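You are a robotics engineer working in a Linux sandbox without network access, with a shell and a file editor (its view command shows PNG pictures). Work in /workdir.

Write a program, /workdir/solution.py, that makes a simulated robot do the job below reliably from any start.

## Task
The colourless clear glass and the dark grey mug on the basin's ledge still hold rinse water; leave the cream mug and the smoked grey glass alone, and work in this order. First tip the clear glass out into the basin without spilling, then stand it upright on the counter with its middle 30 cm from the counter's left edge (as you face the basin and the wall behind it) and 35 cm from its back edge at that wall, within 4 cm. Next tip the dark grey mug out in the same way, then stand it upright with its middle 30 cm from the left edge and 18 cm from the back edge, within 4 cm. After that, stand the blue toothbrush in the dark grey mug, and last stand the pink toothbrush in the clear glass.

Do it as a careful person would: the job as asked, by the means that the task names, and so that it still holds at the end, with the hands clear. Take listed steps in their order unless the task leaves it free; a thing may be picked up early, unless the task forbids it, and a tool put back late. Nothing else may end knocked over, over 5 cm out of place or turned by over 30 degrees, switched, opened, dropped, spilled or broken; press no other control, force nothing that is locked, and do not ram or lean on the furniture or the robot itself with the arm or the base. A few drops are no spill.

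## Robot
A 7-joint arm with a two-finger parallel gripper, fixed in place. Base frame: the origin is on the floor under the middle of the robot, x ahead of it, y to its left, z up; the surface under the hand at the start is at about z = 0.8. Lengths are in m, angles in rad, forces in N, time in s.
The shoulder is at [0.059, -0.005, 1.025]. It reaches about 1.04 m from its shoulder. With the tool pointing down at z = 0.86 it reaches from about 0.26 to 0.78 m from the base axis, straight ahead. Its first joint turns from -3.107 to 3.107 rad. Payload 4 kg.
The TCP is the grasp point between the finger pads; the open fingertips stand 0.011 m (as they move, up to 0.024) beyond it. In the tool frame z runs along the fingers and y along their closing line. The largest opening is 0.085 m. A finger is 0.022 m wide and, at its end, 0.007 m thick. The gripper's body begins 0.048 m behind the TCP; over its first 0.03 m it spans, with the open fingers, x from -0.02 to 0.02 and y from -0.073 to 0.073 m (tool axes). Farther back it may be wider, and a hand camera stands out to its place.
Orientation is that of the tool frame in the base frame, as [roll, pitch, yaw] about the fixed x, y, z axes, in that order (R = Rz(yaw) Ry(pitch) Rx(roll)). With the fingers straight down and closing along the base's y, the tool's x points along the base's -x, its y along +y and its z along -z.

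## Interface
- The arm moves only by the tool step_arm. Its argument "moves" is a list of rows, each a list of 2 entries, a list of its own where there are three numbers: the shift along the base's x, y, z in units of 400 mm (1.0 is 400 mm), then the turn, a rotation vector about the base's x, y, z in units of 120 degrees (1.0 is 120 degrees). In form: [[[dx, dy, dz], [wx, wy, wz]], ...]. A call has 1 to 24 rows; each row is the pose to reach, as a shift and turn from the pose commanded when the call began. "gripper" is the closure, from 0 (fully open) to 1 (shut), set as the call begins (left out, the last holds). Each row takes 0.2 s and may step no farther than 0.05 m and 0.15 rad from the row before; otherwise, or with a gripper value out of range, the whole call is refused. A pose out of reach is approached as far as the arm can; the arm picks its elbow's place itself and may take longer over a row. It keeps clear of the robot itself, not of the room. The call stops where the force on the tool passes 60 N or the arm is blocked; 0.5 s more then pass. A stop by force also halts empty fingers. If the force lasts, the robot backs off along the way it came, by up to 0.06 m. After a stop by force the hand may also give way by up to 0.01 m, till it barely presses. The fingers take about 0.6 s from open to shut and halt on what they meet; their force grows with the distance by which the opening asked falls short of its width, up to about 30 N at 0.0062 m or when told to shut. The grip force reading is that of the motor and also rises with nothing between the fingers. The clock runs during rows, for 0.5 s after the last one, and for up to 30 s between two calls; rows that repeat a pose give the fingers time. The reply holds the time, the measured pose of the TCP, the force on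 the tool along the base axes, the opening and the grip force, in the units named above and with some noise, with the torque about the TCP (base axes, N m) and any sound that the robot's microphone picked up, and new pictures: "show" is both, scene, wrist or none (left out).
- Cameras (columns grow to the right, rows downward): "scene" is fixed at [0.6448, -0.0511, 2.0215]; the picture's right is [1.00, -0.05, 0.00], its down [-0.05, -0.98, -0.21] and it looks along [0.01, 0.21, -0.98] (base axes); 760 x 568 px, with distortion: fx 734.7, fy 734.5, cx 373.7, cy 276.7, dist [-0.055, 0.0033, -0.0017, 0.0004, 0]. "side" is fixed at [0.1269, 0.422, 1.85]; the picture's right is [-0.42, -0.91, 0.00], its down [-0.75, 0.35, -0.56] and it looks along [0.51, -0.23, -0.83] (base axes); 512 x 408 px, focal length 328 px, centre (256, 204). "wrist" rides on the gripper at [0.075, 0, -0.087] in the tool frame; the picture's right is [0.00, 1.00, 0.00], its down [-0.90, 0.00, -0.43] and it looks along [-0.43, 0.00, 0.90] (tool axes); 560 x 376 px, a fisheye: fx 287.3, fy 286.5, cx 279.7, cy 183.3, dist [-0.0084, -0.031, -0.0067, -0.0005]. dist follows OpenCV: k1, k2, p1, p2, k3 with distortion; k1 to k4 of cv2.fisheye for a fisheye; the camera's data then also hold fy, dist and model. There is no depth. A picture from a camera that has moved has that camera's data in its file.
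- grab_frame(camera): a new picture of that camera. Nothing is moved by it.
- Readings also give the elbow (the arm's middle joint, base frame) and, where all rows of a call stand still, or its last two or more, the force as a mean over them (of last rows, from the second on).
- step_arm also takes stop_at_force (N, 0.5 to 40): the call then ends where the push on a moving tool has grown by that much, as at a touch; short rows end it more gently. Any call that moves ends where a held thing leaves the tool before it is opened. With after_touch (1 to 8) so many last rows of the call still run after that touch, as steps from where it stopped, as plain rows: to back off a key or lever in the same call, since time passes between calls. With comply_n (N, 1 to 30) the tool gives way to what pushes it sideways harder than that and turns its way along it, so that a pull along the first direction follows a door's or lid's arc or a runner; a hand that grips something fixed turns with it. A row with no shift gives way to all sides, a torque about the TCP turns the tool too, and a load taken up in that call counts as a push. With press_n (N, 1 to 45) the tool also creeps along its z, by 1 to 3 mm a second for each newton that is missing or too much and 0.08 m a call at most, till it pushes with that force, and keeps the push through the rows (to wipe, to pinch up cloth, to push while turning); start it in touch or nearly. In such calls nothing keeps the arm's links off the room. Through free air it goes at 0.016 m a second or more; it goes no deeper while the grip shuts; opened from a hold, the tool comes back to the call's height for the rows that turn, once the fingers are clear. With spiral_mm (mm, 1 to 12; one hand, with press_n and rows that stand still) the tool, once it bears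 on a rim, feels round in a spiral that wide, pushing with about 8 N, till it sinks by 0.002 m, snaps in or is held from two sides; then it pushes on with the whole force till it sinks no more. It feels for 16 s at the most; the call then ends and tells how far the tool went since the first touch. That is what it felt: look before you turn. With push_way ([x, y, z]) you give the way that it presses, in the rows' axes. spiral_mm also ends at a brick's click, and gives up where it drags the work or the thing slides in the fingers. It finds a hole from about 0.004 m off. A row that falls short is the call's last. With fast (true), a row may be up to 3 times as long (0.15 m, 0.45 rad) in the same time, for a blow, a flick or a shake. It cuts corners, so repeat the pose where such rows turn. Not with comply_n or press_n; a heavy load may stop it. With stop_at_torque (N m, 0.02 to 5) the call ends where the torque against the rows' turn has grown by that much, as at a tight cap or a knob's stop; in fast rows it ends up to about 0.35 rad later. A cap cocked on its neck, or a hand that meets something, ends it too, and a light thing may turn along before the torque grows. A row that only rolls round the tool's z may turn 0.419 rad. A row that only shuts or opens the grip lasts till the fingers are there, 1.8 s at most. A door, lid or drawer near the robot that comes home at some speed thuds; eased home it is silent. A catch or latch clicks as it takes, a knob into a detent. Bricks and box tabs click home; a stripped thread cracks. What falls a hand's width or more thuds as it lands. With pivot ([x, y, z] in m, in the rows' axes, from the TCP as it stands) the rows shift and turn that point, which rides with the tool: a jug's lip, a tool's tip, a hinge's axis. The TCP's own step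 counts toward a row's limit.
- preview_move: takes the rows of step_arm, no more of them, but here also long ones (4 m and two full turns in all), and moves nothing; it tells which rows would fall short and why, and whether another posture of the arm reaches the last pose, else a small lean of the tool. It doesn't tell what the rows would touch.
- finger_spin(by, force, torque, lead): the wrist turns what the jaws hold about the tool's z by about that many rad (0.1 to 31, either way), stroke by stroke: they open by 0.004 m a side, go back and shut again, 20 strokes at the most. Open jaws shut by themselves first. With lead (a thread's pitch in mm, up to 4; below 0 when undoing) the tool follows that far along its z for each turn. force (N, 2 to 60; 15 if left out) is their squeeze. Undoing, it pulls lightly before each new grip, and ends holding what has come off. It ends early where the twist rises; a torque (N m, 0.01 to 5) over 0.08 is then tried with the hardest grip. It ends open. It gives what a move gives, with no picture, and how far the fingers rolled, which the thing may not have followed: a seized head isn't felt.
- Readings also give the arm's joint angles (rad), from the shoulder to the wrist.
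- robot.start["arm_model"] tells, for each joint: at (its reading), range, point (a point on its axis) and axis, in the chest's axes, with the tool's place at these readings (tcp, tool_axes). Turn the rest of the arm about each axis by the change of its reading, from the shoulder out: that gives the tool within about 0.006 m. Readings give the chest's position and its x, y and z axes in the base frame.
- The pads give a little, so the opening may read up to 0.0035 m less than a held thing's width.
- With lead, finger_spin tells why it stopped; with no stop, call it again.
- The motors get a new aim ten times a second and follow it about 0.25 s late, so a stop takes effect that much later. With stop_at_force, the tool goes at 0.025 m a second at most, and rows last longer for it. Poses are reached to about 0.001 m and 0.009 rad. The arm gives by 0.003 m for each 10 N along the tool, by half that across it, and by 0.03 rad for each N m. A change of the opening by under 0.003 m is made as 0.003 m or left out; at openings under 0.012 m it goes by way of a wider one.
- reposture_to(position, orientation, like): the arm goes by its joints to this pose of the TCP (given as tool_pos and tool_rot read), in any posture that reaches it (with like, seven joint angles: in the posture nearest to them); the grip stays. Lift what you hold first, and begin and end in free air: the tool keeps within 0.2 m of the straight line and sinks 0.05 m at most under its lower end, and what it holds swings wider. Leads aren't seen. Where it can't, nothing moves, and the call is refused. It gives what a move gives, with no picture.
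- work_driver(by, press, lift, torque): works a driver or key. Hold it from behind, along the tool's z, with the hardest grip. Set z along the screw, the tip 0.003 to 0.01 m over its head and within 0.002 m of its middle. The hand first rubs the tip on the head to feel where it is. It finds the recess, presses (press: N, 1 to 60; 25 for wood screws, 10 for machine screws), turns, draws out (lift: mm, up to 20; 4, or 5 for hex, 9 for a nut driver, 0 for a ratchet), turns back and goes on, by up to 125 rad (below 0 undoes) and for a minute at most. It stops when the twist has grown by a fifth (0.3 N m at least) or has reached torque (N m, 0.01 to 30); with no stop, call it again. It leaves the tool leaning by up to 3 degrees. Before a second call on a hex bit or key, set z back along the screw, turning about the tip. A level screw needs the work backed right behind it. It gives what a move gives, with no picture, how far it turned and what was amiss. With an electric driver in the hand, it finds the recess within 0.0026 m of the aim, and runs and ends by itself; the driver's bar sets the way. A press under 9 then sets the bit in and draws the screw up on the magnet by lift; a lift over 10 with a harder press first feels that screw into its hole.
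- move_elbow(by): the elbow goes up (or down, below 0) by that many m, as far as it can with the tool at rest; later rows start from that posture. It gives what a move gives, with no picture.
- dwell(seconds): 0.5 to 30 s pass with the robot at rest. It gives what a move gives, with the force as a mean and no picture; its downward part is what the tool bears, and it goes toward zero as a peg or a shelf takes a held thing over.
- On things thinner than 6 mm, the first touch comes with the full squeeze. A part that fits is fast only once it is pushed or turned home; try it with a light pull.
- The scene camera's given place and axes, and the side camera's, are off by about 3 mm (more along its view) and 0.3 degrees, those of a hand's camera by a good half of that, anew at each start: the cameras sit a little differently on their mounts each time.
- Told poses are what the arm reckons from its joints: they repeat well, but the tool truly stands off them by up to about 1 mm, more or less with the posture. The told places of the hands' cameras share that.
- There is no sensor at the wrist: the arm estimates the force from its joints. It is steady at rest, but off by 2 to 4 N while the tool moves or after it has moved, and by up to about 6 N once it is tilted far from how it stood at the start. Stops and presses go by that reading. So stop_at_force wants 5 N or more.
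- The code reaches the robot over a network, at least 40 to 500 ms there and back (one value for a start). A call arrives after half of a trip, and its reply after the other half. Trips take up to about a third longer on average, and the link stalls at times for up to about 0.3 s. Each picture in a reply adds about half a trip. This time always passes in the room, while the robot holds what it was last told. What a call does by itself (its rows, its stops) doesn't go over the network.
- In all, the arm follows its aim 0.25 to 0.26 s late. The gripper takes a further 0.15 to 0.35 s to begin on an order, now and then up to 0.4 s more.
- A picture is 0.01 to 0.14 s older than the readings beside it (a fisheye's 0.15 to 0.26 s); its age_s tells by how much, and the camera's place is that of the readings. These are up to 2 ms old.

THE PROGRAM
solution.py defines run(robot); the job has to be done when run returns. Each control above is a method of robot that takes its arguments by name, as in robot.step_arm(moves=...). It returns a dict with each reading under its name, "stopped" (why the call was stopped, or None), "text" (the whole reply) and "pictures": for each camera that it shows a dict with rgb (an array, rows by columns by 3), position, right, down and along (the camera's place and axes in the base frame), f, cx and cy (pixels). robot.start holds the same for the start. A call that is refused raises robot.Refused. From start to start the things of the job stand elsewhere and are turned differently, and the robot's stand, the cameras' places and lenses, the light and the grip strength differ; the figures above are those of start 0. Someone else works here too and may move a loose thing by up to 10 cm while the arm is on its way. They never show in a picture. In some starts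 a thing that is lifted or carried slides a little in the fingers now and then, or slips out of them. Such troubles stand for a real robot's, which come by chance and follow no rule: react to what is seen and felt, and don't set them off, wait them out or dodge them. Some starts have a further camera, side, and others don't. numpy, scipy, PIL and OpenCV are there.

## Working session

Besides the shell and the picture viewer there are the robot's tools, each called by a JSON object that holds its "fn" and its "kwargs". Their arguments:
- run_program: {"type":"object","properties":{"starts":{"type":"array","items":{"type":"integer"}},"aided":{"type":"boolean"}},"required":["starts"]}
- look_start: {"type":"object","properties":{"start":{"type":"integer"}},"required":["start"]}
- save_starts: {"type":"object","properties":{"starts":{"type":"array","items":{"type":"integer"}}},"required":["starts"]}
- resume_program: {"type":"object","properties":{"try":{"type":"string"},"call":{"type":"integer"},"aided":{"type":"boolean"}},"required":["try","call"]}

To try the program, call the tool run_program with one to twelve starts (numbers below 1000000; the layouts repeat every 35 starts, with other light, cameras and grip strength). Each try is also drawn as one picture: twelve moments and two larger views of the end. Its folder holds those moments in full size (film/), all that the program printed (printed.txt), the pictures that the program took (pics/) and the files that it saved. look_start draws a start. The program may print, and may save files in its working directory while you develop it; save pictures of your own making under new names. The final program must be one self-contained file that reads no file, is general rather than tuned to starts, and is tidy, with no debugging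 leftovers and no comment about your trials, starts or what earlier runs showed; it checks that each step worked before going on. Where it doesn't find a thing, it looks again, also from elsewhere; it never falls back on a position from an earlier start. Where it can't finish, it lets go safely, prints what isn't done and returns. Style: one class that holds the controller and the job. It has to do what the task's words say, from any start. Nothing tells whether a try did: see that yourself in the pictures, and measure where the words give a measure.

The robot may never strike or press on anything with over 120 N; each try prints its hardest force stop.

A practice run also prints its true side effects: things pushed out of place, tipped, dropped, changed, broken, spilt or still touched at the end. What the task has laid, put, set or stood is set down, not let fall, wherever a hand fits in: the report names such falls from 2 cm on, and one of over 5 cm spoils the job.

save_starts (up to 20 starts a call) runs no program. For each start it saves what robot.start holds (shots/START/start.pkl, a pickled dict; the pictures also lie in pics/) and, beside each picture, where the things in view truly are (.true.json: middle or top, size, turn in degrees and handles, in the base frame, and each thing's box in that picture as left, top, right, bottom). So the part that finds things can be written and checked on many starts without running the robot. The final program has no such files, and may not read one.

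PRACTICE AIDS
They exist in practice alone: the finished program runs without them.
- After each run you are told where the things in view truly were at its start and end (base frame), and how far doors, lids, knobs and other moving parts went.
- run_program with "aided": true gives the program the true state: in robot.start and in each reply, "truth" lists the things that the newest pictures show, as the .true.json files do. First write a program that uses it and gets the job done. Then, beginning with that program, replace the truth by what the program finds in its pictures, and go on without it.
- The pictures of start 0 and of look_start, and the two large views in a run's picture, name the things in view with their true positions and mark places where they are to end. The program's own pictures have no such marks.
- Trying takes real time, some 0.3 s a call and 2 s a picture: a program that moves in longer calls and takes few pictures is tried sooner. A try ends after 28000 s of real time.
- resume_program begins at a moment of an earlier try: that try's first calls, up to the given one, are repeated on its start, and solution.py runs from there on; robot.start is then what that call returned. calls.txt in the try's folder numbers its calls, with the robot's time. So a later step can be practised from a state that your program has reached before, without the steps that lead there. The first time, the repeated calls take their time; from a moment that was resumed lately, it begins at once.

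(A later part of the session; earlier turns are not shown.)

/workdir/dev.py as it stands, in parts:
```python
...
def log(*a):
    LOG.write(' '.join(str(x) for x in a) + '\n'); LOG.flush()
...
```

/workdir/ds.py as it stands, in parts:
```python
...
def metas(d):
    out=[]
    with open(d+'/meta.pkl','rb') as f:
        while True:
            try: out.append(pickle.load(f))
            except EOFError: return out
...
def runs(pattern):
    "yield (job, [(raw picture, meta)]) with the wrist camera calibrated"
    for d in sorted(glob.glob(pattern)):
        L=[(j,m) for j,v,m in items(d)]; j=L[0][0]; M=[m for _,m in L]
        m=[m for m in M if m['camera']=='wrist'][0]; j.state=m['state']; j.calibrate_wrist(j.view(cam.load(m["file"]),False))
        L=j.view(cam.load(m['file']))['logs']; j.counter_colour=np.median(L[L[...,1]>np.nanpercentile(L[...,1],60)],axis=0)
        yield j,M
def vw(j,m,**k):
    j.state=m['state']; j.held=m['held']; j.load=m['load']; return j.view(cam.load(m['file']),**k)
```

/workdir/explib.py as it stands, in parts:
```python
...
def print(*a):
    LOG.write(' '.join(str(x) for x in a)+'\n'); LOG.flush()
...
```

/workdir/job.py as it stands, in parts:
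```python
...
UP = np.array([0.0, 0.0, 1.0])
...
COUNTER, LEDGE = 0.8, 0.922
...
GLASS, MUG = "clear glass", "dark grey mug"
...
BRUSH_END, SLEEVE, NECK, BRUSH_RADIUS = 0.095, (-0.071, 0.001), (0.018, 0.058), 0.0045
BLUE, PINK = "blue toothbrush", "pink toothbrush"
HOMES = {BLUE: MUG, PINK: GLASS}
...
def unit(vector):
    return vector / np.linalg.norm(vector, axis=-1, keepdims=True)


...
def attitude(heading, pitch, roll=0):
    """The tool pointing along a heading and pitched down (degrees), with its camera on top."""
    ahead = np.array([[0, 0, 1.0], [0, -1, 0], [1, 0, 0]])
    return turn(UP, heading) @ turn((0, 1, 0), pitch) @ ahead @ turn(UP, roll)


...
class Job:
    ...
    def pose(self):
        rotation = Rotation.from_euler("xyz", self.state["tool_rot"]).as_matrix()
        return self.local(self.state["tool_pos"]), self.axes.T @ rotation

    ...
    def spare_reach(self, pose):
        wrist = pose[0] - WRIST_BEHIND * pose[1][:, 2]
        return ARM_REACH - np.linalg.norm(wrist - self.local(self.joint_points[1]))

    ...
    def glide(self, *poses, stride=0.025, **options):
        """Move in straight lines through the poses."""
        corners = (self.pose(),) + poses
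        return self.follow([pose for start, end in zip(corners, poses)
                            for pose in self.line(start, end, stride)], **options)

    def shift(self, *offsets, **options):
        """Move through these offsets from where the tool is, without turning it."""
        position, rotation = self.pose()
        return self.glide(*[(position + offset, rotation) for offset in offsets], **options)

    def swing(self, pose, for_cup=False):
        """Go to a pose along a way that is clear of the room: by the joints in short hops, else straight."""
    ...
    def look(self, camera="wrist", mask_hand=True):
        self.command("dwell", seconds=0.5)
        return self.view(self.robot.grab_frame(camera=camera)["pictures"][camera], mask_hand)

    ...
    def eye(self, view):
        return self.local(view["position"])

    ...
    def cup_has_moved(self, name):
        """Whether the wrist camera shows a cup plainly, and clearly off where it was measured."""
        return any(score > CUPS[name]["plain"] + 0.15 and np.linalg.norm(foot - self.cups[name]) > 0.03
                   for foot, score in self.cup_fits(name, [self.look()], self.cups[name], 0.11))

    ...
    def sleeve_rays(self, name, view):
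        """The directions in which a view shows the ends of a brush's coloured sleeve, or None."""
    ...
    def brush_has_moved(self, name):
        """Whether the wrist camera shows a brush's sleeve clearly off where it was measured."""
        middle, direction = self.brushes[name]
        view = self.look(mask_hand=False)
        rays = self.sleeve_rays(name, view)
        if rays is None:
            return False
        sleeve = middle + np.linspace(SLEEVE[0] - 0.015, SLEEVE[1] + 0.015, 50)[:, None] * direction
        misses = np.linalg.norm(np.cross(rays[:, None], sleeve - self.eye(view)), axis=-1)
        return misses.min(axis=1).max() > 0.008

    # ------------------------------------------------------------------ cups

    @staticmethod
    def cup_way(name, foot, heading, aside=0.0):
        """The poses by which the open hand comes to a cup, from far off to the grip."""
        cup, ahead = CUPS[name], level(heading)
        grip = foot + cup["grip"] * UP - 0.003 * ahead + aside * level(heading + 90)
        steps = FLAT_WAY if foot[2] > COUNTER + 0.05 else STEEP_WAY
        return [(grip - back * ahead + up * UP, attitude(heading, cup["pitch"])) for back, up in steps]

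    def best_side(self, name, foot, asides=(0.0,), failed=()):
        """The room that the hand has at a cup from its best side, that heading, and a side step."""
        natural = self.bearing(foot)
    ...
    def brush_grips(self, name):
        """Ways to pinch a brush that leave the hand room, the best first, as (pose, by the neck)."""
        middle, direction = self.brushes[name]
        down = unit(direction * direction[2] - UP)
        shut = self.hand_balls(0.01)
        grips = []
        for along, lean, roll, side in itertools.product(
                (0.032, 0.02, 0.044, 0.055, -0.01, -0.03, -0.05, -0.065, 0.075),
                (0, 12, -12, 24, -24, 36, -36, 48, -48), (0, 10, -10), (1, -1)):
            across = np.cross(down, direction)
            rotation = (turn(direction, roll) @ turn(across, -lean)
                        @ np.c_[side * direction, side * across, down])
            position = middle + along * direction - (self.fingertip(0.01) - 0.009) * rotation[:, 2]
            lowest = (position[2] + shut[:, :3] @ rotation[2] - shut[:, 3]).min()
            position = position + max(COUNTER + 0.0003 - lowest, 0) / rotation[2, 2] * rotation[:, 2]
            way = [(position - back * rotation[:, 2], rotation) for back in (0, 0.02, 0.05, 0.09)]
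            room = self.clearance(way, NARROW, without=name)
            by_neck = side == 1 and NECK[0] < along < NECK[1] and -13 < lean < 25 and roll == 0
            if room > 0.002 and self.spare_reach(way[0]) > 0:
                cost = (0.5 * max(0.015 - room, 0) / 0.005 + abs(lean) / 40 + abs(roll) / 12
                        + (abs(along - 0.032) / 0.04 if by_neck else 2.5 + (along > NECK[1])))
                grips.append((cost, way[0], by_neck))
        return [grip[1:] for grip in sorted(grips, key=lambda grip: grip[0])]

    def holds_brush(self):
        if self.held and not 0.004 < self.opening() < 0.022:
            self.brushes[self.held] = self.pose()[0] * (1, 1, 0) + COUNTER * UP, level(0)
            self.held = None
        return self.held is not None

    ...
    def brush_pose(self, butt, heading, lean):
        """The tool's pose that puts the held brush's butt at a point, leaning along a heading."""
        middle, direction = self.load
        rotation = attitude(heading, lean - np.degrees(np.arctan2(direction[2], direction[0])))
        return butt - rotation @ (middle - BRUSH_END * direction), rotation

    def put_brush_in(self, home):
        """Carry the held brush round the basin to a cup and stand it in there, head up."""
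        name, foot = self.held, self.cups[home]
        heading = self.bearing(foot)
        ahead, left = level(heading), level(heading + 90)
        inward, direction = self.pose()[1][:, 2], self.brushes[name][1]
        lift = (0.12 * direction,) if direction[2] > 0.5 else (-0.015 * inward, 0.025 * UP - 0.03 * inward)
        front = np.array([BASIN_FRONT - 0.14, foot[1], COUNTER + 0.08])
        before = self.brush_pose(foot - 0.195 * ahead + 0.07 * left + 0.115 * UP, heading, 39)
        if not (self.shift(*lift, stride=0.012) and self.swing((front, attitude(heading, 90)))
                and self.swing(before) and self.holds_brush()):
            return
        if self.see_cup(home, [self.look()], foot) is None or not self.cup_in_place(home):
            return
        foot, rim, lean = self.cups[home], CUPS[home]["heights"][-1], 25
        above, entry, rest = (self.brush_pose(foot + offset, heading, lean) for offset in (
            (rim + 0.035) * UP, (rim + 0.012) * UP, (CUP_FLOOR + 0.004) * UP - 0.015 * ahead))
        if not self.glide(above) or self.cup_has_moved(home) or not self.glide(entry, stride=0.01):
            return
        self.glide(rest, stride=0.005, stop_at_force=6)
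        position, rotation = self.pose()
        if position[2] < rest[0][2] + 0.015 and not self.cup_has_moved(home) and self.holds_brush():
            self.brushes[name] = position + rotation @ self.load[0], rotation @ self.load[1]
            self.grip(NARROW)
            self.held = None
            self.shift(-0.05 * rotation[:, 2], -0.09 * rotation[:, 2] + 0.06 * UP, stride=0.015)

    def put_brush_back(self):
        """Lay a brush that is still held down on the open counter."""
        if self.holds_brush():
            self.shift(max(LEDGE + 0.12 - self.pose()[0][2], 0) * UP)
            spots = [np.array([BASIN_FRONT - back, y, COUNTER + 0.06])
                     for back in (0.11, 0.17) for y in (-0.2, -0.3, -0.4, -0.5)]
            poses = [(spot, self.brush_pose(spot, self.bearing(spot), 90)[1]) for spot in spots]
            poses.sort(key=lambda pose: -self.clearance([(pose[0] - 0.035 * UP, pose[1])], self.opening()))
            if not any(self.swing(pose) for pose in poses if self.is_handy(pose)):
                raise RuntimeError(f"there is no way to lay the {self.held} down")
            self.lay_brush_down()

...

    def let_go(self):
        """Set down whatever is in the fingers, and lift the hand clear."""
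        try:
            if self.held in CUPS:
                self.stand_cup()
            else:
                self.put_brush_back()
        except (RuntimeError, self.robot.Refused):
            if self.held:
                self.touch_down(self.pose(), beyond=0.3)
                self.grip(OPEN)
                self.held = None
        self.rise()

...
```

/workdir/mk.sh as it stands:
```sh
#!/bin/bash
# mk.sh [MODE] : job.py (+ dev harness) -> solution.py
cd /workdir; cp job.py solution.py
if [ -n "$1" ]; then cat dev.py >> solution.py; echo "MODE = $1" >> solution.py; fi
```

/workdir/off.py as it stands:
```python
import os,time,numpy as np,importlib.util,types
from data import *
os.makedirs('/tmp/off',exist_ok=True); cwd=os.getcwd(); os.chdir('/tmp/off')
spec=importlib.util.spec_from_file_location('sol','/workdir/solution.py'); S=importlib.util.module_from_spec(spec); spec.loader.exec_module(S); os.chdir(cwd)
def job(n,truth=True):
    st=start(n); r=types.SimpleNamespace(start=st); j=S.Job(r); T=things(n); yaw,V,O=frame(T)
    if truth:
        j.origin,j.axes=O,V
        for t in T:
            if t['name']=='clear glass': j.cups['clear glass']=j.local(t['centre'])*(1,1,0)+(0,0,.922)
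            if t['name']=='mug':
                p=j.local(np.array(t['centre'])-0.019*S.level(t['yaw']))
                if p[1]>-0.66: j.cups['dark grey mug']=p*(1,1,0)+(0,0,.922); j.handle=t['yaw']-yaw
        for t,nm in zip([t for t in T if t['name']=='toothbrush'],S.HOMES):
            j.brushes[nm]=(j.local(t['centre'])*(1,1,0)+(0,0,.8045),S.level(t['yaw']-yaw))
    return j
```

View /workdir/v/a.png

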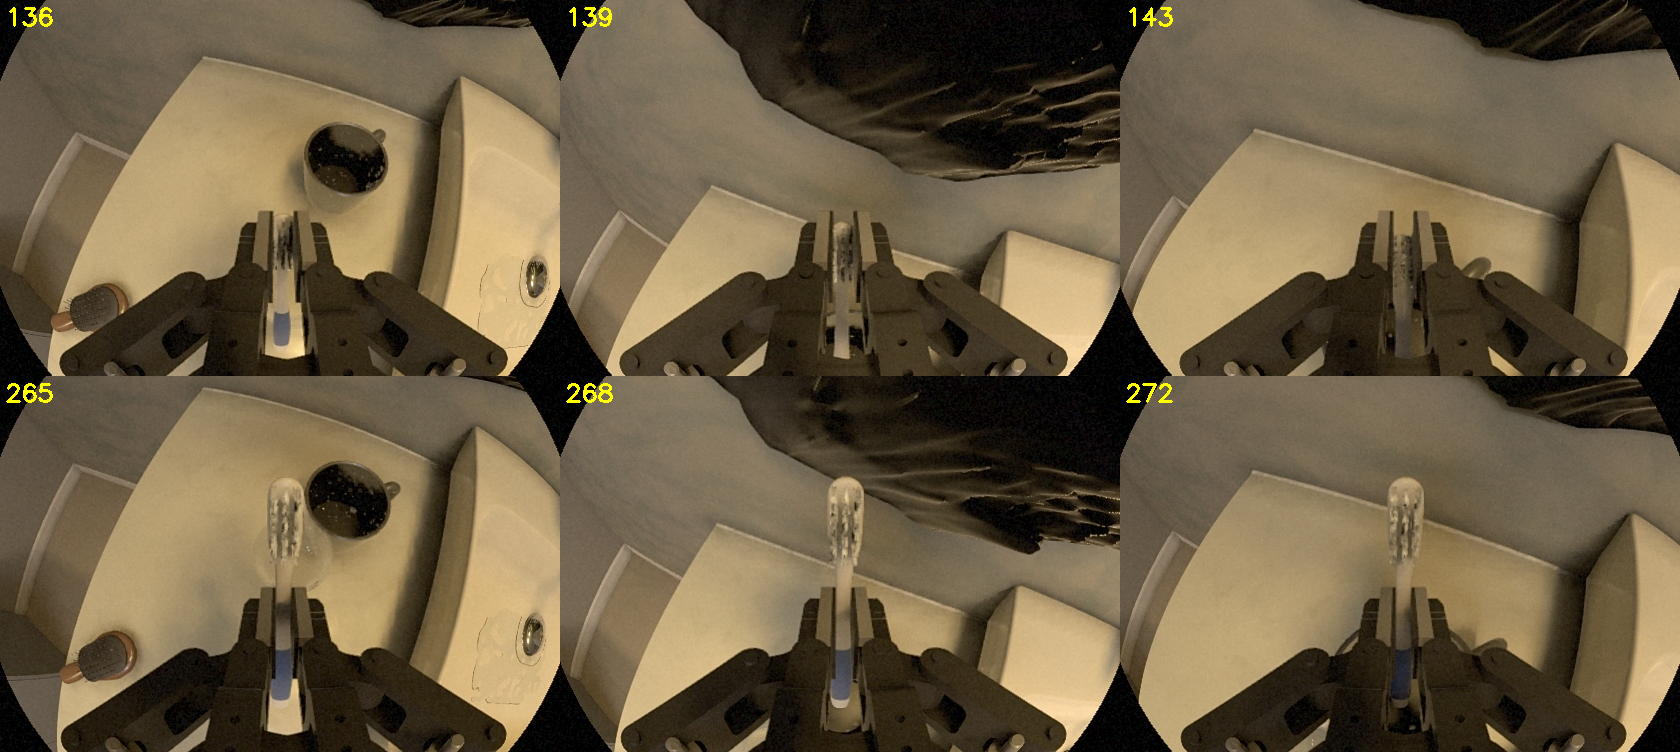

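```bash
cd /workdir && cat > w40.py <<'EOF'
from ds import *
out=[]
for j,M in runs('runs/01[2346]_*'):
    for m in M:
        if m['held'] in S.HOMES and m['camera']=='wrist':
            v=vw(j,m,mask_hand=False); p,R=j.pose(); mid,d=p+R@m['load'][0],R@m['load'][1]
            rays=j.sleeve_rays(m['held'],v)
            o='None'
            if rays is not None:
                s=np.linspace(-.2,.1,301); line=mid+s[:,None]*d
                miss=np.linalg.norm(np.cross(rays[:,None],unit(line-j.eye(v))),axis=-1)
                o='%s miss %s'%(np.sort(s[miss.argmin(1)]*1000).round(),(miss.min(1)*1000).round())
            print(m['tag'],m['n'],m['held'][:4],m['who'][-28:],o,'pitch %.0f'%np.degrees(np.arctan2(m['load'][1][2],m['load'][1][0])))
for d in ['runs/016_start21']:
    for m in metas(d):
        if m['n'] in (136,139,143,149):
            print(m['n'],[t['centre'] for t in m['truth'] if t['name']=='clear glass'])
EOF
python3 w40.py | awk '{printf "%s\n",$0}' | cut -c1-110
```

```text
012_start0:314 273 blue put_brush_in [-76.  -4.] miss [1. 7.] pitch 0
012_start0:317 276 blue put_brush_in/cup_has_moved [-76.  -5.] miss [2. 6.] pitch 0
012_start0:322 280 blue put_brush_in/cup_has_moved [-41.  -4.] miss [ 8. 20.] pitch 0
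012_start0:392 347 pink put_brush_in [-75.  -4.] miss [2. 7.] pitch 0
012_start0:395 350 pink put_brush_in/cup_has_moved [-73.  -4.] miss [3. 6.] pitch 0
012_start0:399 354 pink put_brush_in/cup_has_moved [-74.  -4.] miss [5. 6.] pitch 0
012_start13:182 149 blue put_brush_in [-67.   0.] miss [1. 5.] pitch 12
012_start13:270 230 blue put_brush_in [-44.  -4.] miss [ 5. 12.] pitch 12
012_start13:273 233 blue put_brush_in/cup_has_moved [-44.  -5.] miss [ 5. 12.] pitch 12
012_start13:277 237 blue put_brush_in/cup_has_moved [-42.  -5.] miss [ 0. 37.] pitch 12
012_start13:358 313 pink put_brush_in [-72.  -1.] miss [1. 9.] pitch 0
012_start13:361 316 pink put_brush_in/cup_has_moved [-70.  -1.] miss [1. 8.] pitch 0
012_start13:365 320 pink put_brush_in/cup_has_moved [-71.  -1.] miss [2. 8.] pitch 0
013_start0:156 127 blue put_brush_in [-73.  -4.] miss [2. 2.] pitch 0
013_start0:159 130 blue put_brush_in/cup_has_moved [-75.  -5.] miss [3. 5.] pitch 0
013_start0:164 134 blue put_brush_in/cup_has_moved [-39.  -4.] miss [2. 6.] pitch 0
013_start0:250 213 pink put_brush_in [-75.  -5.] miss [3. 3.] pitch 0
013_start0:254 216 pink put_brush_in/cup_has_moved [-73.  -4.] miss [3. 2.] pitch 0
013_start0:258 220 pink put_brush_in/cup_has_moved [-73.  -4.] miss [3. 3.] pitch 0
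013_start10:199 164 blue put_brush_in [-77.  -3.] miss [5. 5.] pitch 0
013_start10:202 167 blue put_brush_in/cup_has_moved [-77.  -4.] miss [3. 4.] pitch 0
013_start10:207 171 blue put_brush_in/cup_has_moved [-77. -20.] miss [12. 12.] pitch 0
013_start10:260 221 pink put_brush_in [-79.  -7.] miss [1. 7.] pitch 0
013_start10:264 224 pink put_brush_in/cup_has_moved [-79.  -7.] miss [ 9. 10.] pitch 0
013_start10:268 228 pink put_brush_in/cup_has_moved [-80.  -7.] miss [4. 7.] pitch 0
013_start13:156 127 blue put_brush_in [-68.  -1.] miss [3. 3.] pitch 12
013_start13:159 130 blue put_brush_in/cup_has_moved [-67.  -1.] miss [2. 4.] pitch 12
013_start13:164 134 blue put_brush_in/cup_has_moved [-40.   0.] miss [17. 24.] pitch 12
013_start13:288 249 pink put_brush_in [-75.  -7.] miss [3. 1.] pitch 0
013_start13:291 252 pink put_brush_in/cup_has_moved [-75.  -7.] miss [2. 1.] pitch 0
013_start13:296 256 pink put_brush_in/cup_has_moved [-78.  -7.] miss [2. 0.] pitch 0
013_start16:169 136 blue put_brush_in [-75.  -4.] miss [ 4. 12.] pitch 0
013_start16:172 139 blue put_brush_in/cup_has_moved [-75.  -4.] miss [ 3. 11.] pitch 0
013_start16:177 143 blue put_brush_in/cup_has_moved [-46.  -3.] miss [13.  6.] pitch 0
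013_start16:210 173 pink put_brush_in [-75.  -5.] miss [2. 5.] pitch 0
013_start16:213 176 pink put_brush_in/cup_has_moved [-75.  -5.] miss [4. 6.] pitch 0
013_start16:218 180 pink put_brush_in/cup_has_moved [-76.  -5.] miss [3. 6.] pitch 0
014_start1:162 131 blue put_brush_in [-80.  -5.] miss [4. 6.] pitch -12
014_start1:166 134 blue put_brush_in/cup_has_moved [-82.  -7.] miss [2. 5.] pitch -12
014_start1:170 138 blue put_brush_in/cup_has_moved [-77.  -7.] miss [3. 9.] pitch -12
014_start1:203 168 pink put_brush_in [-78.  -5.] miss [1. 6.] pitch 0
014_start1:206 171 pink put_brush_in/cup_has_moved [-76.  -4.] miss [3. 9.] pitch 0
014_start1:210 175 pink put_brush_in/cup_has_moved [-77.  -5.] miss [3. 6.] pitch 0
014_start15:188 155 blue put_brush_in [-76.  -4.] miss [2. 5.] pitch 0
014_start15:191 158 blue put_brush_in/cup_has_moved [-74.  -5.] miss [1. 5.] pitch 0
014_start15:195 162 blue put_brush_in/cup_has_moved [-76. -21.] miss [27.  2.] pitch 0
014_start15:229 193 pink put_brush_in [-76.  -5.] miss [2. 2.] pitch 0
014_start15:233 196 pink put_brush_in/cup_has_moved [-77.  -6.] miss [22.  4.] pitch 0
014_start15:237 200 pink put_brush_in/cup_has_moved [-76.  -5.] miss [3. 2.] pitch 0
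014_start17:363 315 blue put_brush_in [-74.  -3.] miss [3. 6.] pitch 0
014_start17:366 318 blue put_brush_in/cup_has_moved [-73.  -3.] miss [2. 4.] pitch 0
014_start17:370 322 blue put_brush_in/cup_has_moved [-47.  -3.] miss [ 9. 16.] pitch 0
014_start17:403 353 pink put_brush_in [-77.  -6.] miss [2. 9.] pitch 0
014_start17:406 356 pink put_brush_in/cup_has_moved [-77.  -6.] miss [ 2. 12.] pitch 0
014_start17:410 360 pink put_brush_in/cup_has_moved [-77.  -5.] miss [ 2. 10.] pitch 0
014_start18:179 147 blue put_brush_in [-78.  -7.] miss [ 3. 10.] pitch 0
014_start18:182 150 blue put_brush_in/cup_has_moved [-77.  -7.] miss [3. 8.] pitch 0
014_start18:186 154 blue put_brush_in/cup_has_moved [-51.  -6.] miss [13. 31.] pitch 0
014_start18:220 185 pink put_brush_in [-79.  -8.] miss [4. 3.] pitch 0
014_start18:224 188 pink put_brush_in/cup_has_moved [-79.  -8.] miss [4. 4.] pitch 0
014_start18:228 192 pink put_brush_in/cup_has_moved [-79.  -8.] miss [6. 4.] pitch 0
014_start2:219 183 blue put_brush_in [-79.  -5.] miss [2. 5.] pitch 0
014_start2:223 186 blue put_brush_in/cup_has_moved [-78.  -5.] miss [2. 5.] pitch 0
014_start2:227 190 blue put_brush_in/cup_has_moved [-73.  -5.] miss [ 2. 12.] pitch 0
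014_start2:260 221 pink put_brush_in [-75.  -4.] miss [1. 4.] pitch 0
014_start2:264 224 pink put_brush_in/cup_has_moved [-73.  -4.] miss [6. 2.] pitch 0
014_start2:268 228 pink put_brush_in/cup_has_moved [-75.  -4.] miss [5. 0.] pitch 0
014_start25:188 155 blue put_brush_in [-74.  -3.] miss [1. 2.] pitch 0
014_start25:191 158 blue put_brush_in/cup_has_moved [-73.  -5.] miss [1. 3.] pitch 0
014_start25:195 162 blue put_brush_in/cup_has_moved [-45.  -4.] miss [5. 1.] pitch 0
014_start25:229 193 pink put_brush_in [-72.  -3.] miss [3. 5.] pitch 0
014_start25:232 196 pink put_brush_in/cup_has_moved [-72.  -3.] miss [2. 5.] pitch 0
014_start25:236 200 pink put_brush_in/cup_has_moved [-72.  -3.] miss [2. 3.] pitch 0
014_start3:181 150 blue put_brush_in [-65.  -2.] miss [6. 2.] pitch 12
014_start3:184 153 blue put_brush_in/cup_has_moved [-65.  -2.] miss [2. 2.] pitch 12
014_start3:189 157 blue put_brush_in/cup_has_moved [-37.  -1.] miss [ 1. 17.] pitch 12
014_start3:225 190 pink put_brush_in [-76.  -5.] miss [4. 2.] pitch 0
014_start3:228 193 pink put_brush_in/cup_has_moved [-76.  -5.] miss [5. 4.] pitch 0
014_start3:232 197 pink put_brush_in/cup_has_moved [-77.  -5.] miss [7. 3.] pitch 0
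014_start31:167 138 blue put_brush_in [-79.  -5.] miss [3. 5.] pitch 0
014_start31:170 141 blue put_brush_in/cup_has_moved [-78.  -7.] miss [2. 0.] pitch 0
014_start31:175 145 blue put_brush_in/cup_has_moved [-71. -18.] miss [25.  1.] pitch 0
014_start31:208 175 pink put_brush_in [-74.  -4.] miss [3. 8.] pitch 0
014_start31:211 178 pink put_brush_in/cup_has_moved [-75.  -5.] miss [ 9. 10.] pitch 0
014_start31:215 182 pink put_brush_in/cup_has_moved [-76.  -5.] miss [3. 8.] pitch 0
014_start33:212 176 blue put_brush_in [-55.  -2.] miss [3. 2.] pitch 12
014_start33:215 179 blue put_brush_in/cup_has_moved [-55.  -2.] miss [6. 3.] pitch 12
014_start33:220 183 blue put_brush_in/cup_has_moved [-44.  -2.] miss [12. 17.] pitch 12
014_start33:253 214 pink put_brush_in [-77. -10.] miss [2. 1.] pitch 0
014_start33:256 217 pink put_brush_in/cup_has_moved [-76.  -6.] miss [13.  5.] pitch 0
014_start33:260 221 pink put_brush_in/cup_has_moved [-76.  -5.] miss [9. 2.] pitch 0
014_start5:160 131 blue put_brush_in [-77.  -5.] miss [2. 4.] pitch 0
014_start5:163 134 blue put_brush_in/cup_has_moved [-76.  -7.] miss [3. 7.] pitch 0
014_start5:167 138 blue put_brush_in/cup_has_moved [-42.  -5.] miss [5. 5.] pitch 0
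014_start5:286 247 pink put_brush_in [-75.  -7.] miss [2. 0.] pitch 0
014_start5:349 306 pink put_brush_in [-74.  -6.] miss [7. 3.] pitch 0
014_start5:352 309 pink put_brush_in/cup_has_moved [-74.  -5.] miss [2. 7.] pitch 0
014_start5:356 313 pink put_brush_in/cup_has_moved [-74.  -5.] miss [2. 6.] pitch 0
014_start6:211 177 blue put_brush_in [-41.  -4.] miss [2. 1.] pitch 12
014_start6:214 180 blue put_brush_in/cup_has_moved [-42.  -4.] miss [2. 1.] pitch 12
014_start6:218 184 blue put_brush_in/cup_has_moved [-39.  -3.] miss [ 9. 32.] pitch 12
014_start6:253 216 pink put_brush_in [-74.  -5.] miss [3. 1.] pitch 0
014_start6:256 219 pink put_brush_in/cup_has_moved [-74.  -7.] miss [6. 1.] pitch 0
014_start6:260 223 pink put_brush_in/cup_has_moved [-74.  -7.] miss [5. 1.] pitch 0
016_start0:187 154 blue put_brush_in [-76.  -4.] miss [2. 2.] pitch 0
016_start0:190 157 blue put_brush_in/cup_has_moved [-77.  -4.] miss [2. 1.] pitch 0
016_start0:194 161 blue put_brush_in/cup_has_moved [-37.  -4.] miss [11. 16.] pitch 0
016_start0:228 192 pink put_brush_in [-74.  -5.] miss [0. 6.] pitch 0
016_start0:231 195 pink put_brush_in/cup_has_moved [-74.  -5.] miss [2. 6.] pitch 0
016_start0:236 199 pink put_brush_in/cup_has_moved [-75.  -5.] miss [2. 5.] pitch 0
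016_start10:201 166 blue put_brush_in [-78.   0.] miss [2. 3.] pitch 0
016_start10:204 169 blue put_brush_in/cup_has_moved [-78.  -3.] miss [3. 1.] pitch 0
016_start10:209 173 blue put_brush_in/cup_has_moved [-75.  -2.] miss [14.  4.] pitch 0
016_start10:241 203 pink put_brush_in [-78.  -6.] miss [5. 7.] pitch 0
016_start10:244 206 pink put_brush_in/cup_has_moved [-79.  -7.] miss [ 2. 10.] pitch 0
016_start10:248 210 pink put_brush_in/cup_has_moved [-79.  -6.] miss [1. 6.] pitch 0
016_start21:167 136 blue put_brush_in [-64. -28.] miss [4. 4.] pitch 0
016_start21:171 139 blue put_brush_in/cup_has_moved None pitch 0
016_start21:175 143 blue put_brush_in/cup_has_moved None pitch 0
016_start21:308 265 blue put_brush_in [-72.  -4.] miss [7. 9.] pitch -12
016_start21:311 268 blue put_brush_in/cup_has_moved [-73.  -5.] miss [8. 7.] pitch -12
016_start21:315 272 blue put_brush_in/cup_has_moved [-69.  -5.] miss [4. 6.] pitch -12
016_start21:346 301 pink put_brush_in [-76.  -5.] miss [2. 9.] pitch 0
016_start21:415 366 pink put_brush_in [-74.  -5.] miss [3. 6.] pitch 0
016_start21:418 369 pink put_brush_in/cup_has_moved [-75.  -5.] miss [1. 6.] pitch 0
016_start21:422 373 pink put_brush_in/cup_has_moved [-75.  -5.] miss [0. 7.] pitch 0
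136 [[0.68, 0.327, 0.843]]
139 [[0.755, 0.333, 0.843]]
143 [[0.749, 0.334, 0.846]]
149 [[0.749, 0.334, 0.846]]
```

```bash
cd /workdir && python3 - <<'EOF'
s=open('job.py').read()
def rep(a,b):
    global s
    assert s.count(a)==1,(s.count(a),a); s=s.replace(a,b)
rep('''        return misses.min(axis=1).max() > 0.008

''','''        return misses.min(axis=1).max() > 0.008

    def brush_has_slid(self):
        """Whether the held brush's sleeve has sunk away from the pads; if so, reckon with the worst."""
        view, (position, rotation) = self.look(mask_hand=False), self.pose()
        middle, direction = self.load
        rays = self.sleeve_rays(self.held, view)
        lowest = unit(position + rotation @ (middle + (SLEEVE[1] - 0.017) * direction) - self.eye(view))
        if rays is not None and ((rays - lowest) @ rotation[:, 0]).max() > 0:
            return False
        self.load = middle - LONGEST_SLIDE * direction, direction
        return True

''')
rep('''BLUE, PINK = "blue''','''LONGEST_SLIDE = 0.06  # from the grip at the neck until the head is between the pads
BLUE, PINK = "blue''')
rep('''        lift = (0.12 * direction,) if direction[2] > 0.5 else (-0.015 * inward, 0.025 * UP - 0.03 * inward)
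''','''        lift = (0.1 * UP,) if direction[2] > 0.3 else (-0.015 * inward, 0.025 * UP - 0.03 * inward)
''')
rep('''        before = self.brush_pose(foot - 0.195 * ahead + 0.07 * left + 0.115 * UP, heading, 39)
        if not (self.shift(*lift, stride=0.012) and self.swing((front, attitude(heading, 90)))
                and self.swing(before) and self.holds_brush()):
            return
''','''        height, lean = (0.15, 45) if home == MUG else (0.115, 39)  # to the mug, well above the glass
        before = self.brush_pose(foot - 0.195 * ahead + 0.07 * left + height * UP, heading, lean)
        if not (self.shift(*lift, stride=0.012) and self.swing((front, attitude(heading, 90)))
                and self.swing(before) and self.holds_brush()) or self.brush_has_slid():
            return
''')
rep('''        if not self.glide(above) or self.cup_has_moved(home) or not self.glide(entry, stride=0.01):
            return
''','''        if (not self.glide(above) or self.cup_has_moved(home) or self.brush_has_slid()
                or not self.glide(entry, stride=0.01)):
            return
''')
rep('''            self.shift(max(LEDGE + 0.12 - self.pose()[0][2], 0) * UP)
''','''            (position, rotation), (middle, direction) = self.pose(), self.load
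            butt = position + rotation @ (middle - BRUSH_END * direction)
            self.shift(max(LEDGE - butt[2], 0) * UP)
''')
rep('''            if room > 0.002 and self.spare_reach(way[0]) > 0:
''','''            if room > 0.002 and self.spare_reach((position + 0.1 * (direction[2] > 0.3) * UP, rotation)) > 0:
''')
open('job.py','w').write(s)
d=open('dev.py').read()
d=d.replace("    def let_go(self):\n        if sys","""    def brush_has_slid(self):
        r = super().brush_has_slid()
        if r: log('   SLID')
        return r
    def let_go(self):
        if sys""")
open('dev.py','w').write(d)
EOF
./mk.sh Real; cat > w41.py <<'EOF'
from ds import *
n=0
for j,M in runs('runs/01[2346]_*'):
    for m in M:
        if m['held'] in S.HOMES and m['camera']=='wrist':
            v=vw(j,m,mask_hand=False); j.look=lambda **k:v; n+=1
            if j.brush_has_slid(): print(m['tag'],m['n'],m['who'])
print(n)
EOF
python3 w41.py
```

```text
013_start10:207 171 put_brush_in/cup_has_moved
014_start15:195 162 put_brush_in/cup_has_moved
014_start31:175 145 put_brush_in/cup_has_moved
016_start21:167 136 put_brush_in
016_start21:171 139 put_brush_in/cup_has_moved
016_start21:175 143 put_brush_in/cup_has_moved
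126
```

{"fn": "run_program", "kwargs": {"starts": [11,19,20,22,23,24,26,27,29,32,34,21], "aided": true}}

```text
start 11: the program ran to its end; ended at 356 s after 233 calls; force stops 0; side effects: none; picture: runs/018_start11/film.png
truly, at the start (base frame, m): clear glass middle [0.937, 0.163, 0.965], turned -90.0 degrees; basin middle [0.781, 0.0, 0.861], turned -90.0 degrees; left counter top top [0.73, 0.41, 0.8], turned -90.0 degrees; mug middle [0.947, 0.063, 0.966], turned -40.0 degrees; toothbrush middle [0.444, 0.158, 0.808], turned 4.0 degrees; toothbrush middle [0.42, 0.38, 0.808], turned 0.0 degrees
truly, at the end (base frame, m): clear glass middle [0.637, 0.361, 0.843], turned -30.0 degrees; basin middle [0.781, 0.0, 0.861], turned -90.0 degrees; left counter top top [0.73, 0.41, 0.8], turned -90.0 degrees; mug middle [0.848, 0.373, 0.844], turned -24.0 degrees; toothbrush middle [0.855, 0.392, 0.882], turned 27.0 degrees; toothbrush middle [0.661, 0.373, 0.889], turned 30.0 degrees; hairbrush middle [0.526, 0.613, 0.82], turned -42.0 degrees
truly, parts that move: tap lever turns from 0 (shut) to 24 (open) degrees: -0 at the start, -0 to -0 on the way, -0 at the end; pop-up plug slides from 0 (shut) to 11 (open) mm: -0 at the start, -0 to -0 on the way, -0 at the end; tap heat collar turns from -45 (shut) to 45 (open) degrees: -33 at the start, -33 to -33 on the way, -33 at the end
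The job is done.

start 19: the program ran to its end; ended at 371 s after 220 calls; force stops 0; side effects: none; picture: runs/018_start19/film.png
truly, at the start (base frame, m): clear glass middle [0.937, 0.063, 0.965], turned -90.0 degrees; basin middle [0.781, -0.1, 0.861], turned -90.0 degrees; left counter top top [0.73, 0.31, 0.8], turned -90.0 degrees; mug middle [0.947, -0.037, 0.966], turned -40.0 degrees; toothbrush middle [0.425, 0.148, 0.808], turned -95.0 degrees; toothbrush middle [0.42, 0.28, 0.808], turned 0.0 degrees
truly, at the end (base frame, m): clear glass middle [0.645, 0.272, 0.843], turned -22.0 degrees; basin middle [0.781, -0.1, 0.861], turned -90.0 degrees; left counter top top [0.73, 0.31, 0.8], turned -90.0 degrees; mug middle [0.838, 0.26, 0.844], turned -37.0 degrees; toothbrush middle [0.85, 0.276, 0.882], turned 20.0 degrees; toothbrush middle [0.67, 0.284, 0.889], turned 23.0 degrees; hairbrush middle [0.526, 0.513, 0.82], turned -42.0 degrees
truly, parts that move: tap lever turns from 0 (shut) to 24 (open) degrees: -0 at the start, -0 to -0 on the way, -0 at the end; pop-up plug slides from 0 (shut) to 11 (open) mm: -0 at the start, -0 to -0 on the way, -0 at the end; tap heat collar turns from -45 (shut) to 45 (open) degrees: -33 at the start, -33 to -33 on the way, -33 at the end
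The job is done.

start 20: the program ran to its end; ended at 368 s after 229 calls; force stops 0; side effects: none; picture: runs/018_start20/film.png
truly, at the start (base frame, m): clear glass middle [0.937, 0.063, 0.965], turned -90.0 degrees; basin middle [0.781, -0.1, 0.861], turned -90.0 degrees; left counter top top [0.73, 0.31, 0.8], turned -90.0 degrees; mug middle [0.947, -0.037, 0.966], turned -40.0 degrees; toothbrush middle [0.456, 0.058, 0.808], turned -65.0 degrees; toothbrush middle [0.4, 0.312, 0.808], turned 7.0 degrees
truly, at the end (base frame, m): clear glass middle [0.645, 0.264, 0.843], turned -30.0 degrees; basin middle [0.781, -0.1, 0.861], turned -90.0 degrees; left counter top top [0.73, 0.31, 0.8], turned -90.0 degrees; mug middle [0.837, 0.266, 0.844], turned -39.0 degrees; toothbrush middle [0.849, 0.284, 0.882], turned 18.0 degrees; toothbrush middle [0.67, 0.273, 0.889], turned 23.0 degrees; hairbrush middle [0.526, 0.513, 0.82], turned -42.0 degrees; top left vanity drawer middle [0.4, 0.36, 0.678], slid to 0.0 (shut 0.0, open 0.465)
truly, parts that move: tap lever turns from 0 (shut) to 24 (open) degrees: -0 at the start, -0 to -0 on the way, -0 at the end; top left vanity drawer slides from 0 (shut) to 465 (open) mm: 0 at the start, 0 to 0 on the way, 0 at the end; tap heat collar turns from -45 (shut) to 45 (open) degrees: -33 at the start, -33 to -33 on the way, -33 at the end; pop-up plug slides from 0 (shut) to 11 (open) mm: -0 at the start, -0 to -0 on the way, -0 at the end; second left vanity drawer slides from 0 (shut) to 465 (open) mm: 0 at the start, 0 to 0 on the way, 0 at the end
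The job is done.

start 22: the program ran to its end; ended at 390 s after 238 calls; force stops 0; side effects: none; picture: runs/018_start22/film.png
truly, at the start (base frame, m): clear glass middle [0.923, 0.151, 0.965], turned 179.0 degrees; basin middle [0.781, -0.05, 0.861], turned -90.0 degrees; left counter top top [0.73, 0.36, 0.8], turned -90.0 degrees; mug middle [0.947, 0.013, 0.966], turned -40.0 degrees; toothbrush middle [0.482, 0.101, 0.808], turned -38.0 degrees; toothbrush middle [0.376, 0.314, 0.808], turned -89.0 degrees
truly, at the end (base frame, m): clear glass middle [0.644, 0.311, 0.843], turned -163.0 degrees; basin middle [0.781, -0.05, 0.861], turned -90.0 degrees; left counter top top [0.73, 0.36, 0.8], turned -90.0 degrees; mug middle [0.836, 0.323, 0.844], turned -33.0 degrees; toothbrush middle [0.848, 0.338, 0.882], turned 22.0 degrees; toothbrush middle [0.668, 0.323, 0.889], turned 27.0 degrees; hairbrush middle [0.526, 0.563, 0.82], turned -42.0 degrees
truly, parts that move: tap lever turns from 0 (shut) to 24 (open) degrees: -0 at the start, -0 to -0 on the way, -0 at the end; pop-up plug slides from 0 (shut) to 11 (open) mm: -0 at the start, -0 to -0 on the way, -0 at the end; tap heat collar turns from -45 (shut) to 45 (open) degrees: -33 at the start, -33 to -33 on the way, -33 at the end
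The job is done.

start 23: the program ran to its end; ended at 372 s after 229 calls; force stops 0; side effects: none; picture: runs/018_start23/film.png
truly, at the start (base frame, m): clear glass middle [0.937, 0.113, 0.965], turned -90.0 degrees; basin middle [0.781, -0.05, 0.861], turned -90.0 degrees; left counter top top [0.73, 0.36, 0.8], turned -90.0 degrees; mug middle [0.947, 0.013, 0.966], turned -40.0 degrees; toothbrush middle [0.466, 0.121, 0.808], turned -22.0 degrees; toothbrush middle [0.399, 0.347, 0.808], turned -174.0 degrees
truly, at the end (base frame, m): clear glass middle [0.63, 0.32, 0.843], turned -23.0 degrees; basin middle [0.781, -0.05, 0.861], turned -90.0 degrees; left counter top top [0.73, 0.36, 0.8], turned -90.0 degrees; mug middle [0.838, 0.312, 0.844], turned -28.0 degrees; toothbrush middle [0.846, 0.331, 0.882], turned 22.0 degrees; toothbrush middle [0.655, 0.331, 0.889], turned 26.0 degrees; hairbrush middle [0.526, 0.563, 0.82], turned -42.0 degrees; top left vanity drawer middle [0.4, 0.41, 0.678], slid to 0.0 (shut 0.0, open 0.465)
truly, parts that move: tap lever turns from 0 (shut) to 24 (open) degrees: -0 at the start, -0 to -0 on the way, -0 at the end; pop-up plug slides from 0 (shut) to 11 (open) mm: -0 at the start, -0 to -0 on the way, -0 at the end; top left vanity drawer slides from 0 (shut) to 465 (open) mm: 0 at the start, 0 to 0 on the way, 0 at the end; tap heat collar turns from -45 (shut) to 45 (open) degrees: -33 at the start, -33 to -33 on the way, -33 at the end
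The job is done.

start 24: the program ran to its end; ended at 434 s after 221 calls; force stops 0; side effects: none; picture: runs/018_start24/film.png
truly, at the start (base frame, m): clear glass middle [0.963, 0.1, 0.965], turned 19.0 degrees; basin middle [0.781, -0.1, 0.861], turned -90.0 degrees; left counter top top [0.73, 0.31, 0.8], turned -90.0 degrees; mug middle [0.947, -0.037, 0.966], turned -40.0 degrees; toothbrush middle [0.486, 0.093, 0.808], turned -94.0 degrees; toothbrush middle [0.401, 0.315, 0.808], turned 20.0 degrees
truly, at the end (base frame, m): clear glass middle [0.646, 0.266, 0.843], turned 46.0 degrees; basin middle [0.781, -0.1, 0.861], turned -90.0 degrees; left counter top top [0.73, 0.31, 0.8], turned -90.0 degrees; mug middle [0.835, 0.265, 0.844], turned -38.0 degrees; toothbrush middle [0.846, 0.284, 0.882], turned 16.0 degrees; toothbrush middle [0.671, 0.276, 0.889], turned 26.0 degrees; hairbrush middle [0.526, 0.513, 0.82], turned -42.0 degrees
truly, parts that move: tap lever turns from 0 (shut) to 24 (open) degrees: -0 at the start, -0 to -0 on the way, -0 at the end; pop-up plug slides from 0 (shut) to 11 (open) mm: -0 at the start, -0 to -0 on the way, -0 at the end; tap heat collar turns from -45 (shut) to 45 (open) degrees: -33 at the start, -33 to -33 on the way, -33 at the end
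The job is done.

start 26: the program ran to its end; ended at 389 s after 258 calls; force stops 0; side effects: none; picture: runs/018_start26/film.png
truly, at the start (base frame, m): clear glass middle [0.937, 0.063, 0.965], turned -90.0 degrees; basin middle [0.781, -0.1, 0.861], turned -90.0 degrees; left counter top top [0.73, 0.31, 0.8], turned -90.0 degrees; mug middle [0.947, -0.037, 0.966], turned -40.0 degrees; toothbrush middle [0.489, 0.164, 0.808], turned 56.0 degrees; toothbrush middle [0.411, 0.352, 0.808], turned 20.0 degrees
truly, at the end (base frame, m): clear glass middle [0.648, 0.264, 0.843], turned -55.0 degrees; basin middle [0.781, -0.1, 0.861], turned -90.0 degrees; left counter top top [0.73, 0.31, 0.8], turned -90.0 degrees; mug middle [0.838, 0.264, 0.844], turned -37.0 degrees; toothbrush middle [0.856, 0.284, 0.876], turned 18.0 degrees; toothbrush middle [0.673, 0.274, 0.889], turned 23.0 degrees; hairbrush middle [0.526, 0.513, 0.82], turned -42.0 degrees
truly, parts that move: tap lever turns from 0 (shut) to 24 (open) degrees: -0 at the start, -0 to -0 on the way, -0 at the end; tap heat collar turns from -45 (shut) to 45 (open) degrees: -33 at the start, -33 to -33 on the way, -33 at the end; pop-up plug slides from 0 (shut) to 11 (open) mm: -0 at the start, -0 to -0 on the way, -0 at the end
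The job is done.

start 27: the program ran to its end; ended at 381 s after 237 calls; force stops 0; side effects: none; picture: runs/018_start27/film.png
truly, at the start (base frame, m): clear glass middle [0.958, 0.11, 0.965], turned 84.0 degrees; basin middle [0.781, -0.1, 0.861], turned -90.0 degrees; left counter top top [0.73, 0.31, 0.8], turned -90.0 degrees; mug middle [0.947, -0.037, 0.966], turned -40.0 degrees; toothbrush middle [0.517, 0.173, 0.808], turned 8.0 degrees; toothbrush middle [0.4, 0.256, 0.808], turned -160.0 degrees
truly, at the end (base frame, m): clear glass middle [0.648, 0.265, 0.843], turned 99.0 degrees; basin middle [0.781, -0.1, 0.861], turned -90.0 degrees; left counter top top [0.73, 0.31, 0.8], turned -90.0 degrees; mug middle [0.84, 0.266, 0.844], turned -34.0 degrees; toothbrush middle [0.851, 0.284, 0.882], turned 21.0 degrees; toothbrush middle [0.673, 0.275, 0.889], turned 25.0 degrees; hairbrush middle [0.526, 0.513, 0.82], turned -42.0 degrees
truly, parts that move: tap lever turns from 0 (shut) to 24 (open) degrees: -0 at the start, -0 to -0 on the way, -0 at the end; pop-up plug slides from 0 (shut) to 11 (open) mm: -0 at the start, -0 to -0 on the way, -0 at the end; tap heat collar turns from -45 (shut) to 45 (open) degrees: -33 at the start, -33 to -33 on the way, -33 at the end
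The job is done.

start 29: the program ran to its end; ended at 381 s after 219 calls; force stops 0; side effects: none; picture: runs/018_start29/film.png
truly, at the start (base frame, m): clear glass middle [0.937, 0.063, 0.965], turned -90.0 degrees; basin middle [0.781, -0.1, 0.861], turned -90.0 degrees; left counter top top [0.73, 0.31, 0.8], turned -90.0 degrees; mug middle [0.947, -0.037, 0.966], turned -40.0 degrees; toothbrush middle [0.475, 0.126, 0.808], turned -110.0 degrees; toothbrush middle [0.42, 0.28, 0.808], turned 0.0 degrees
truly, at the end (base frame, m): clear glass middle [0.648, 0.265, 0.843], turned -26.0 degrees; basin middle [0.781, -0.1, 0.861], turned -90.0 degrees; left counter top top [0.73, 0.31, 0.8], turned -90.0 degrees; mug middle [0.838, 0.267, 0.844], turned -34.0 degrees; toothbrush middle [0.849, 0.285, 0.882], turned 17.0 degrees; toothbrush middle [0.672, 0.277, 0.889], turned 23.0 degrees; hairbrush middle [0.526, 0.513, 0.82], turned -42.0 degrees
truly, parts that move: tap lever turns from 0 (shut) to 24 (open) degrees: -0 at the start, -0 to -0 on the way, -0 at the end; tap heat collar turns from -45 (shut) to 45 (open) degrees: -33 at the start, -33 to -33 on the way, -33 at the end; pop-up plug slides from 0 (shut) to 11 (open) mm: -0 at the start, -0 to -0 on the way, -0 at the end
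The job is done.

start 32: the program ran to its end; ended at 536 s after 299 calls; force stops 0; side effects: none; picture: runs/018_start32/film.png
truly, at the start (base frame, m): clear glass middle [0.937, 0.063, 0.965], turned -90.0 degrees; basin middle [0.781, -0.1, 0.861], turned -90.0 degrees; left counter top top [0.73, 0.31, 0.8], turned -90.0 degrees; mug middle [0.947, -0.037, 0.966], turned -40.0 degrees; toothbrush middle [0.483, 0.115, 0.808], turned -70.0 degrees; toothbrush middle [0.362, 0.346, 0.808], turned -166.0 degrees
truly, at the end (base frame, m): clear glass middle [0.645, 0.264, 0.843], turned -22.0 degrees; basin middle [0.781, -0.1, 0.861], turned -90.0 degrees; left counter top top [0.73, 0.31, 0.8], turned -90.0 degrees; mug middle [0.833, 0.265, 0.844], turned -38.0 degrees; toothbrush middle [0.845, 0.281, 0.882], turned 17.0 degrees; toothbrush middle [0.67, 0.275, 0.889], turned 23.0 degrees; hairbrush middle [0.526, 0.513, 0.82], turned -42.0 degrees
truly, parts that move: tap lever turns from 0 (shut) to 24 (open) degrees: -0 at the start, -0 to -0 on the way, -0 at the end; pop-up plug slides from 0 (shut) to 11 (open) mm: -0 at the start, -0 to -0 on the way, -0 at the end; tap heat collar turns from -45 (shut) to 45 (open) degrees: -33 at the start, -33 to -33 on the way, -33 at the end
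The job is done.

start 34: the program ran to its end; ended at 376 s after 224 calls; force stops 0; side effects: none; picture: runs/018_start34/film.png
truly, at the start (base frame, m): clear glass middle [0.937, 0.113, 0.965], turned -90.0 degrees; basin middle [0.781, -0.05, 0.861], turned -90.0 degrees; left counter top top [0.73, 0.36, 0.8], turned -90.0 degrees; mug middle [0.947, 0.013, 0.966], turned -40.0 degrees; toothbrush middle [0.453, 0.253, 0.808], turned 69.0 degrees; toothbrush middle [0.359, 0.203, 0.808], turned -96.0 degrees
truly, at the end (base frame, m): clear glass middle [0.633, 0.322, 0.843], turned -23.0 degrees; basin middle [0.781, -0.05, 0.861], turned -90.0 degrees; left counter top top [0.73, 0.36, 0.8], turned -90.0 degrees; mug middle [0.841, 0.312, 0.844], turned -29.0 degrees; toothbrush middle [0.849, 0.332, 0.882], turned 20.0 degrees; toothbrush middle [0.657, 0.334, 0.889], turned 30.0 degrees; hairbrush middle [0.526, 0.563, 0.82], turned -42.0 degrees
truly, parts that move: tap lever turns from 0 (shut) to 24 (open) degrees: -0 at the start, -0 to -0 on the way, -0 at the end; pop-up plug slides from 0 (shut) to 11 (open) mm: -0 at the start, -0 to -0 on the way, -0 at the end; tap heat collar turns from -45 (shut) to 45 (open) degrees: -33 at the start, -33 to -33 on the way, -33 at the end
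The job is done.

start 21: the program ran to its end; ended at 481 s after 242 calls; force stops 0; side effects: none; picture: runs/018_start21/film.png
truly, at the start (base frame, m): clear glass middle [0.955, 0.156, 0.965], turned 83.0 degrees; basin middle [0.781, -0.05, 0.861], turned -90.0 degrees; left counter top top [0.73, 0.36, 0.8], turned -90.0 degrees; mug middle [0.947, 0.013, 0.966], turned -40.0 degrees; toothbrush middle [0.488, 0.23, 0.808], turned 16.0 degrees; toothbrush middle [0.393, 0.346, 0.808], turned -180.0 degrees
truly, at the end (base frame, m): clear glass middle [0.631, 0.321, 0.843], turned 104.0 degrees; basin middle [0.781, -0.05, 0.861], turned -90.0 degrees; left counter top top [0.73, 0.36, 0.8], turned -90.0 degrees; mug middle [0.838, 0.312, 0.844], turned -32.0 degrees; toothbrush middle [0.848, 0.329, 0.882], turned 22.0 degrees; toothbrush middle [0.655, 0.333, 0.889], turned 25.0 degrees; hairbrush middle [0.526, 0.563, 0.82], turned -42.0 degrees
truly, parts that move: tap lever turns from 0 (shut) to 24 (open) degrees: -0 at the start, -0 to -0 on the way, -0 at the end; pop-up plug slides from 0 (shut) to 11 (open) mm: -0 at the start, -0 to -0 on the way, -0 at the end; tap heat collar turns from -45 (shut) to 45 (open) degrees: -33 at the start, -33 to -33 on the way, -33 at the end
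The job is done.
```

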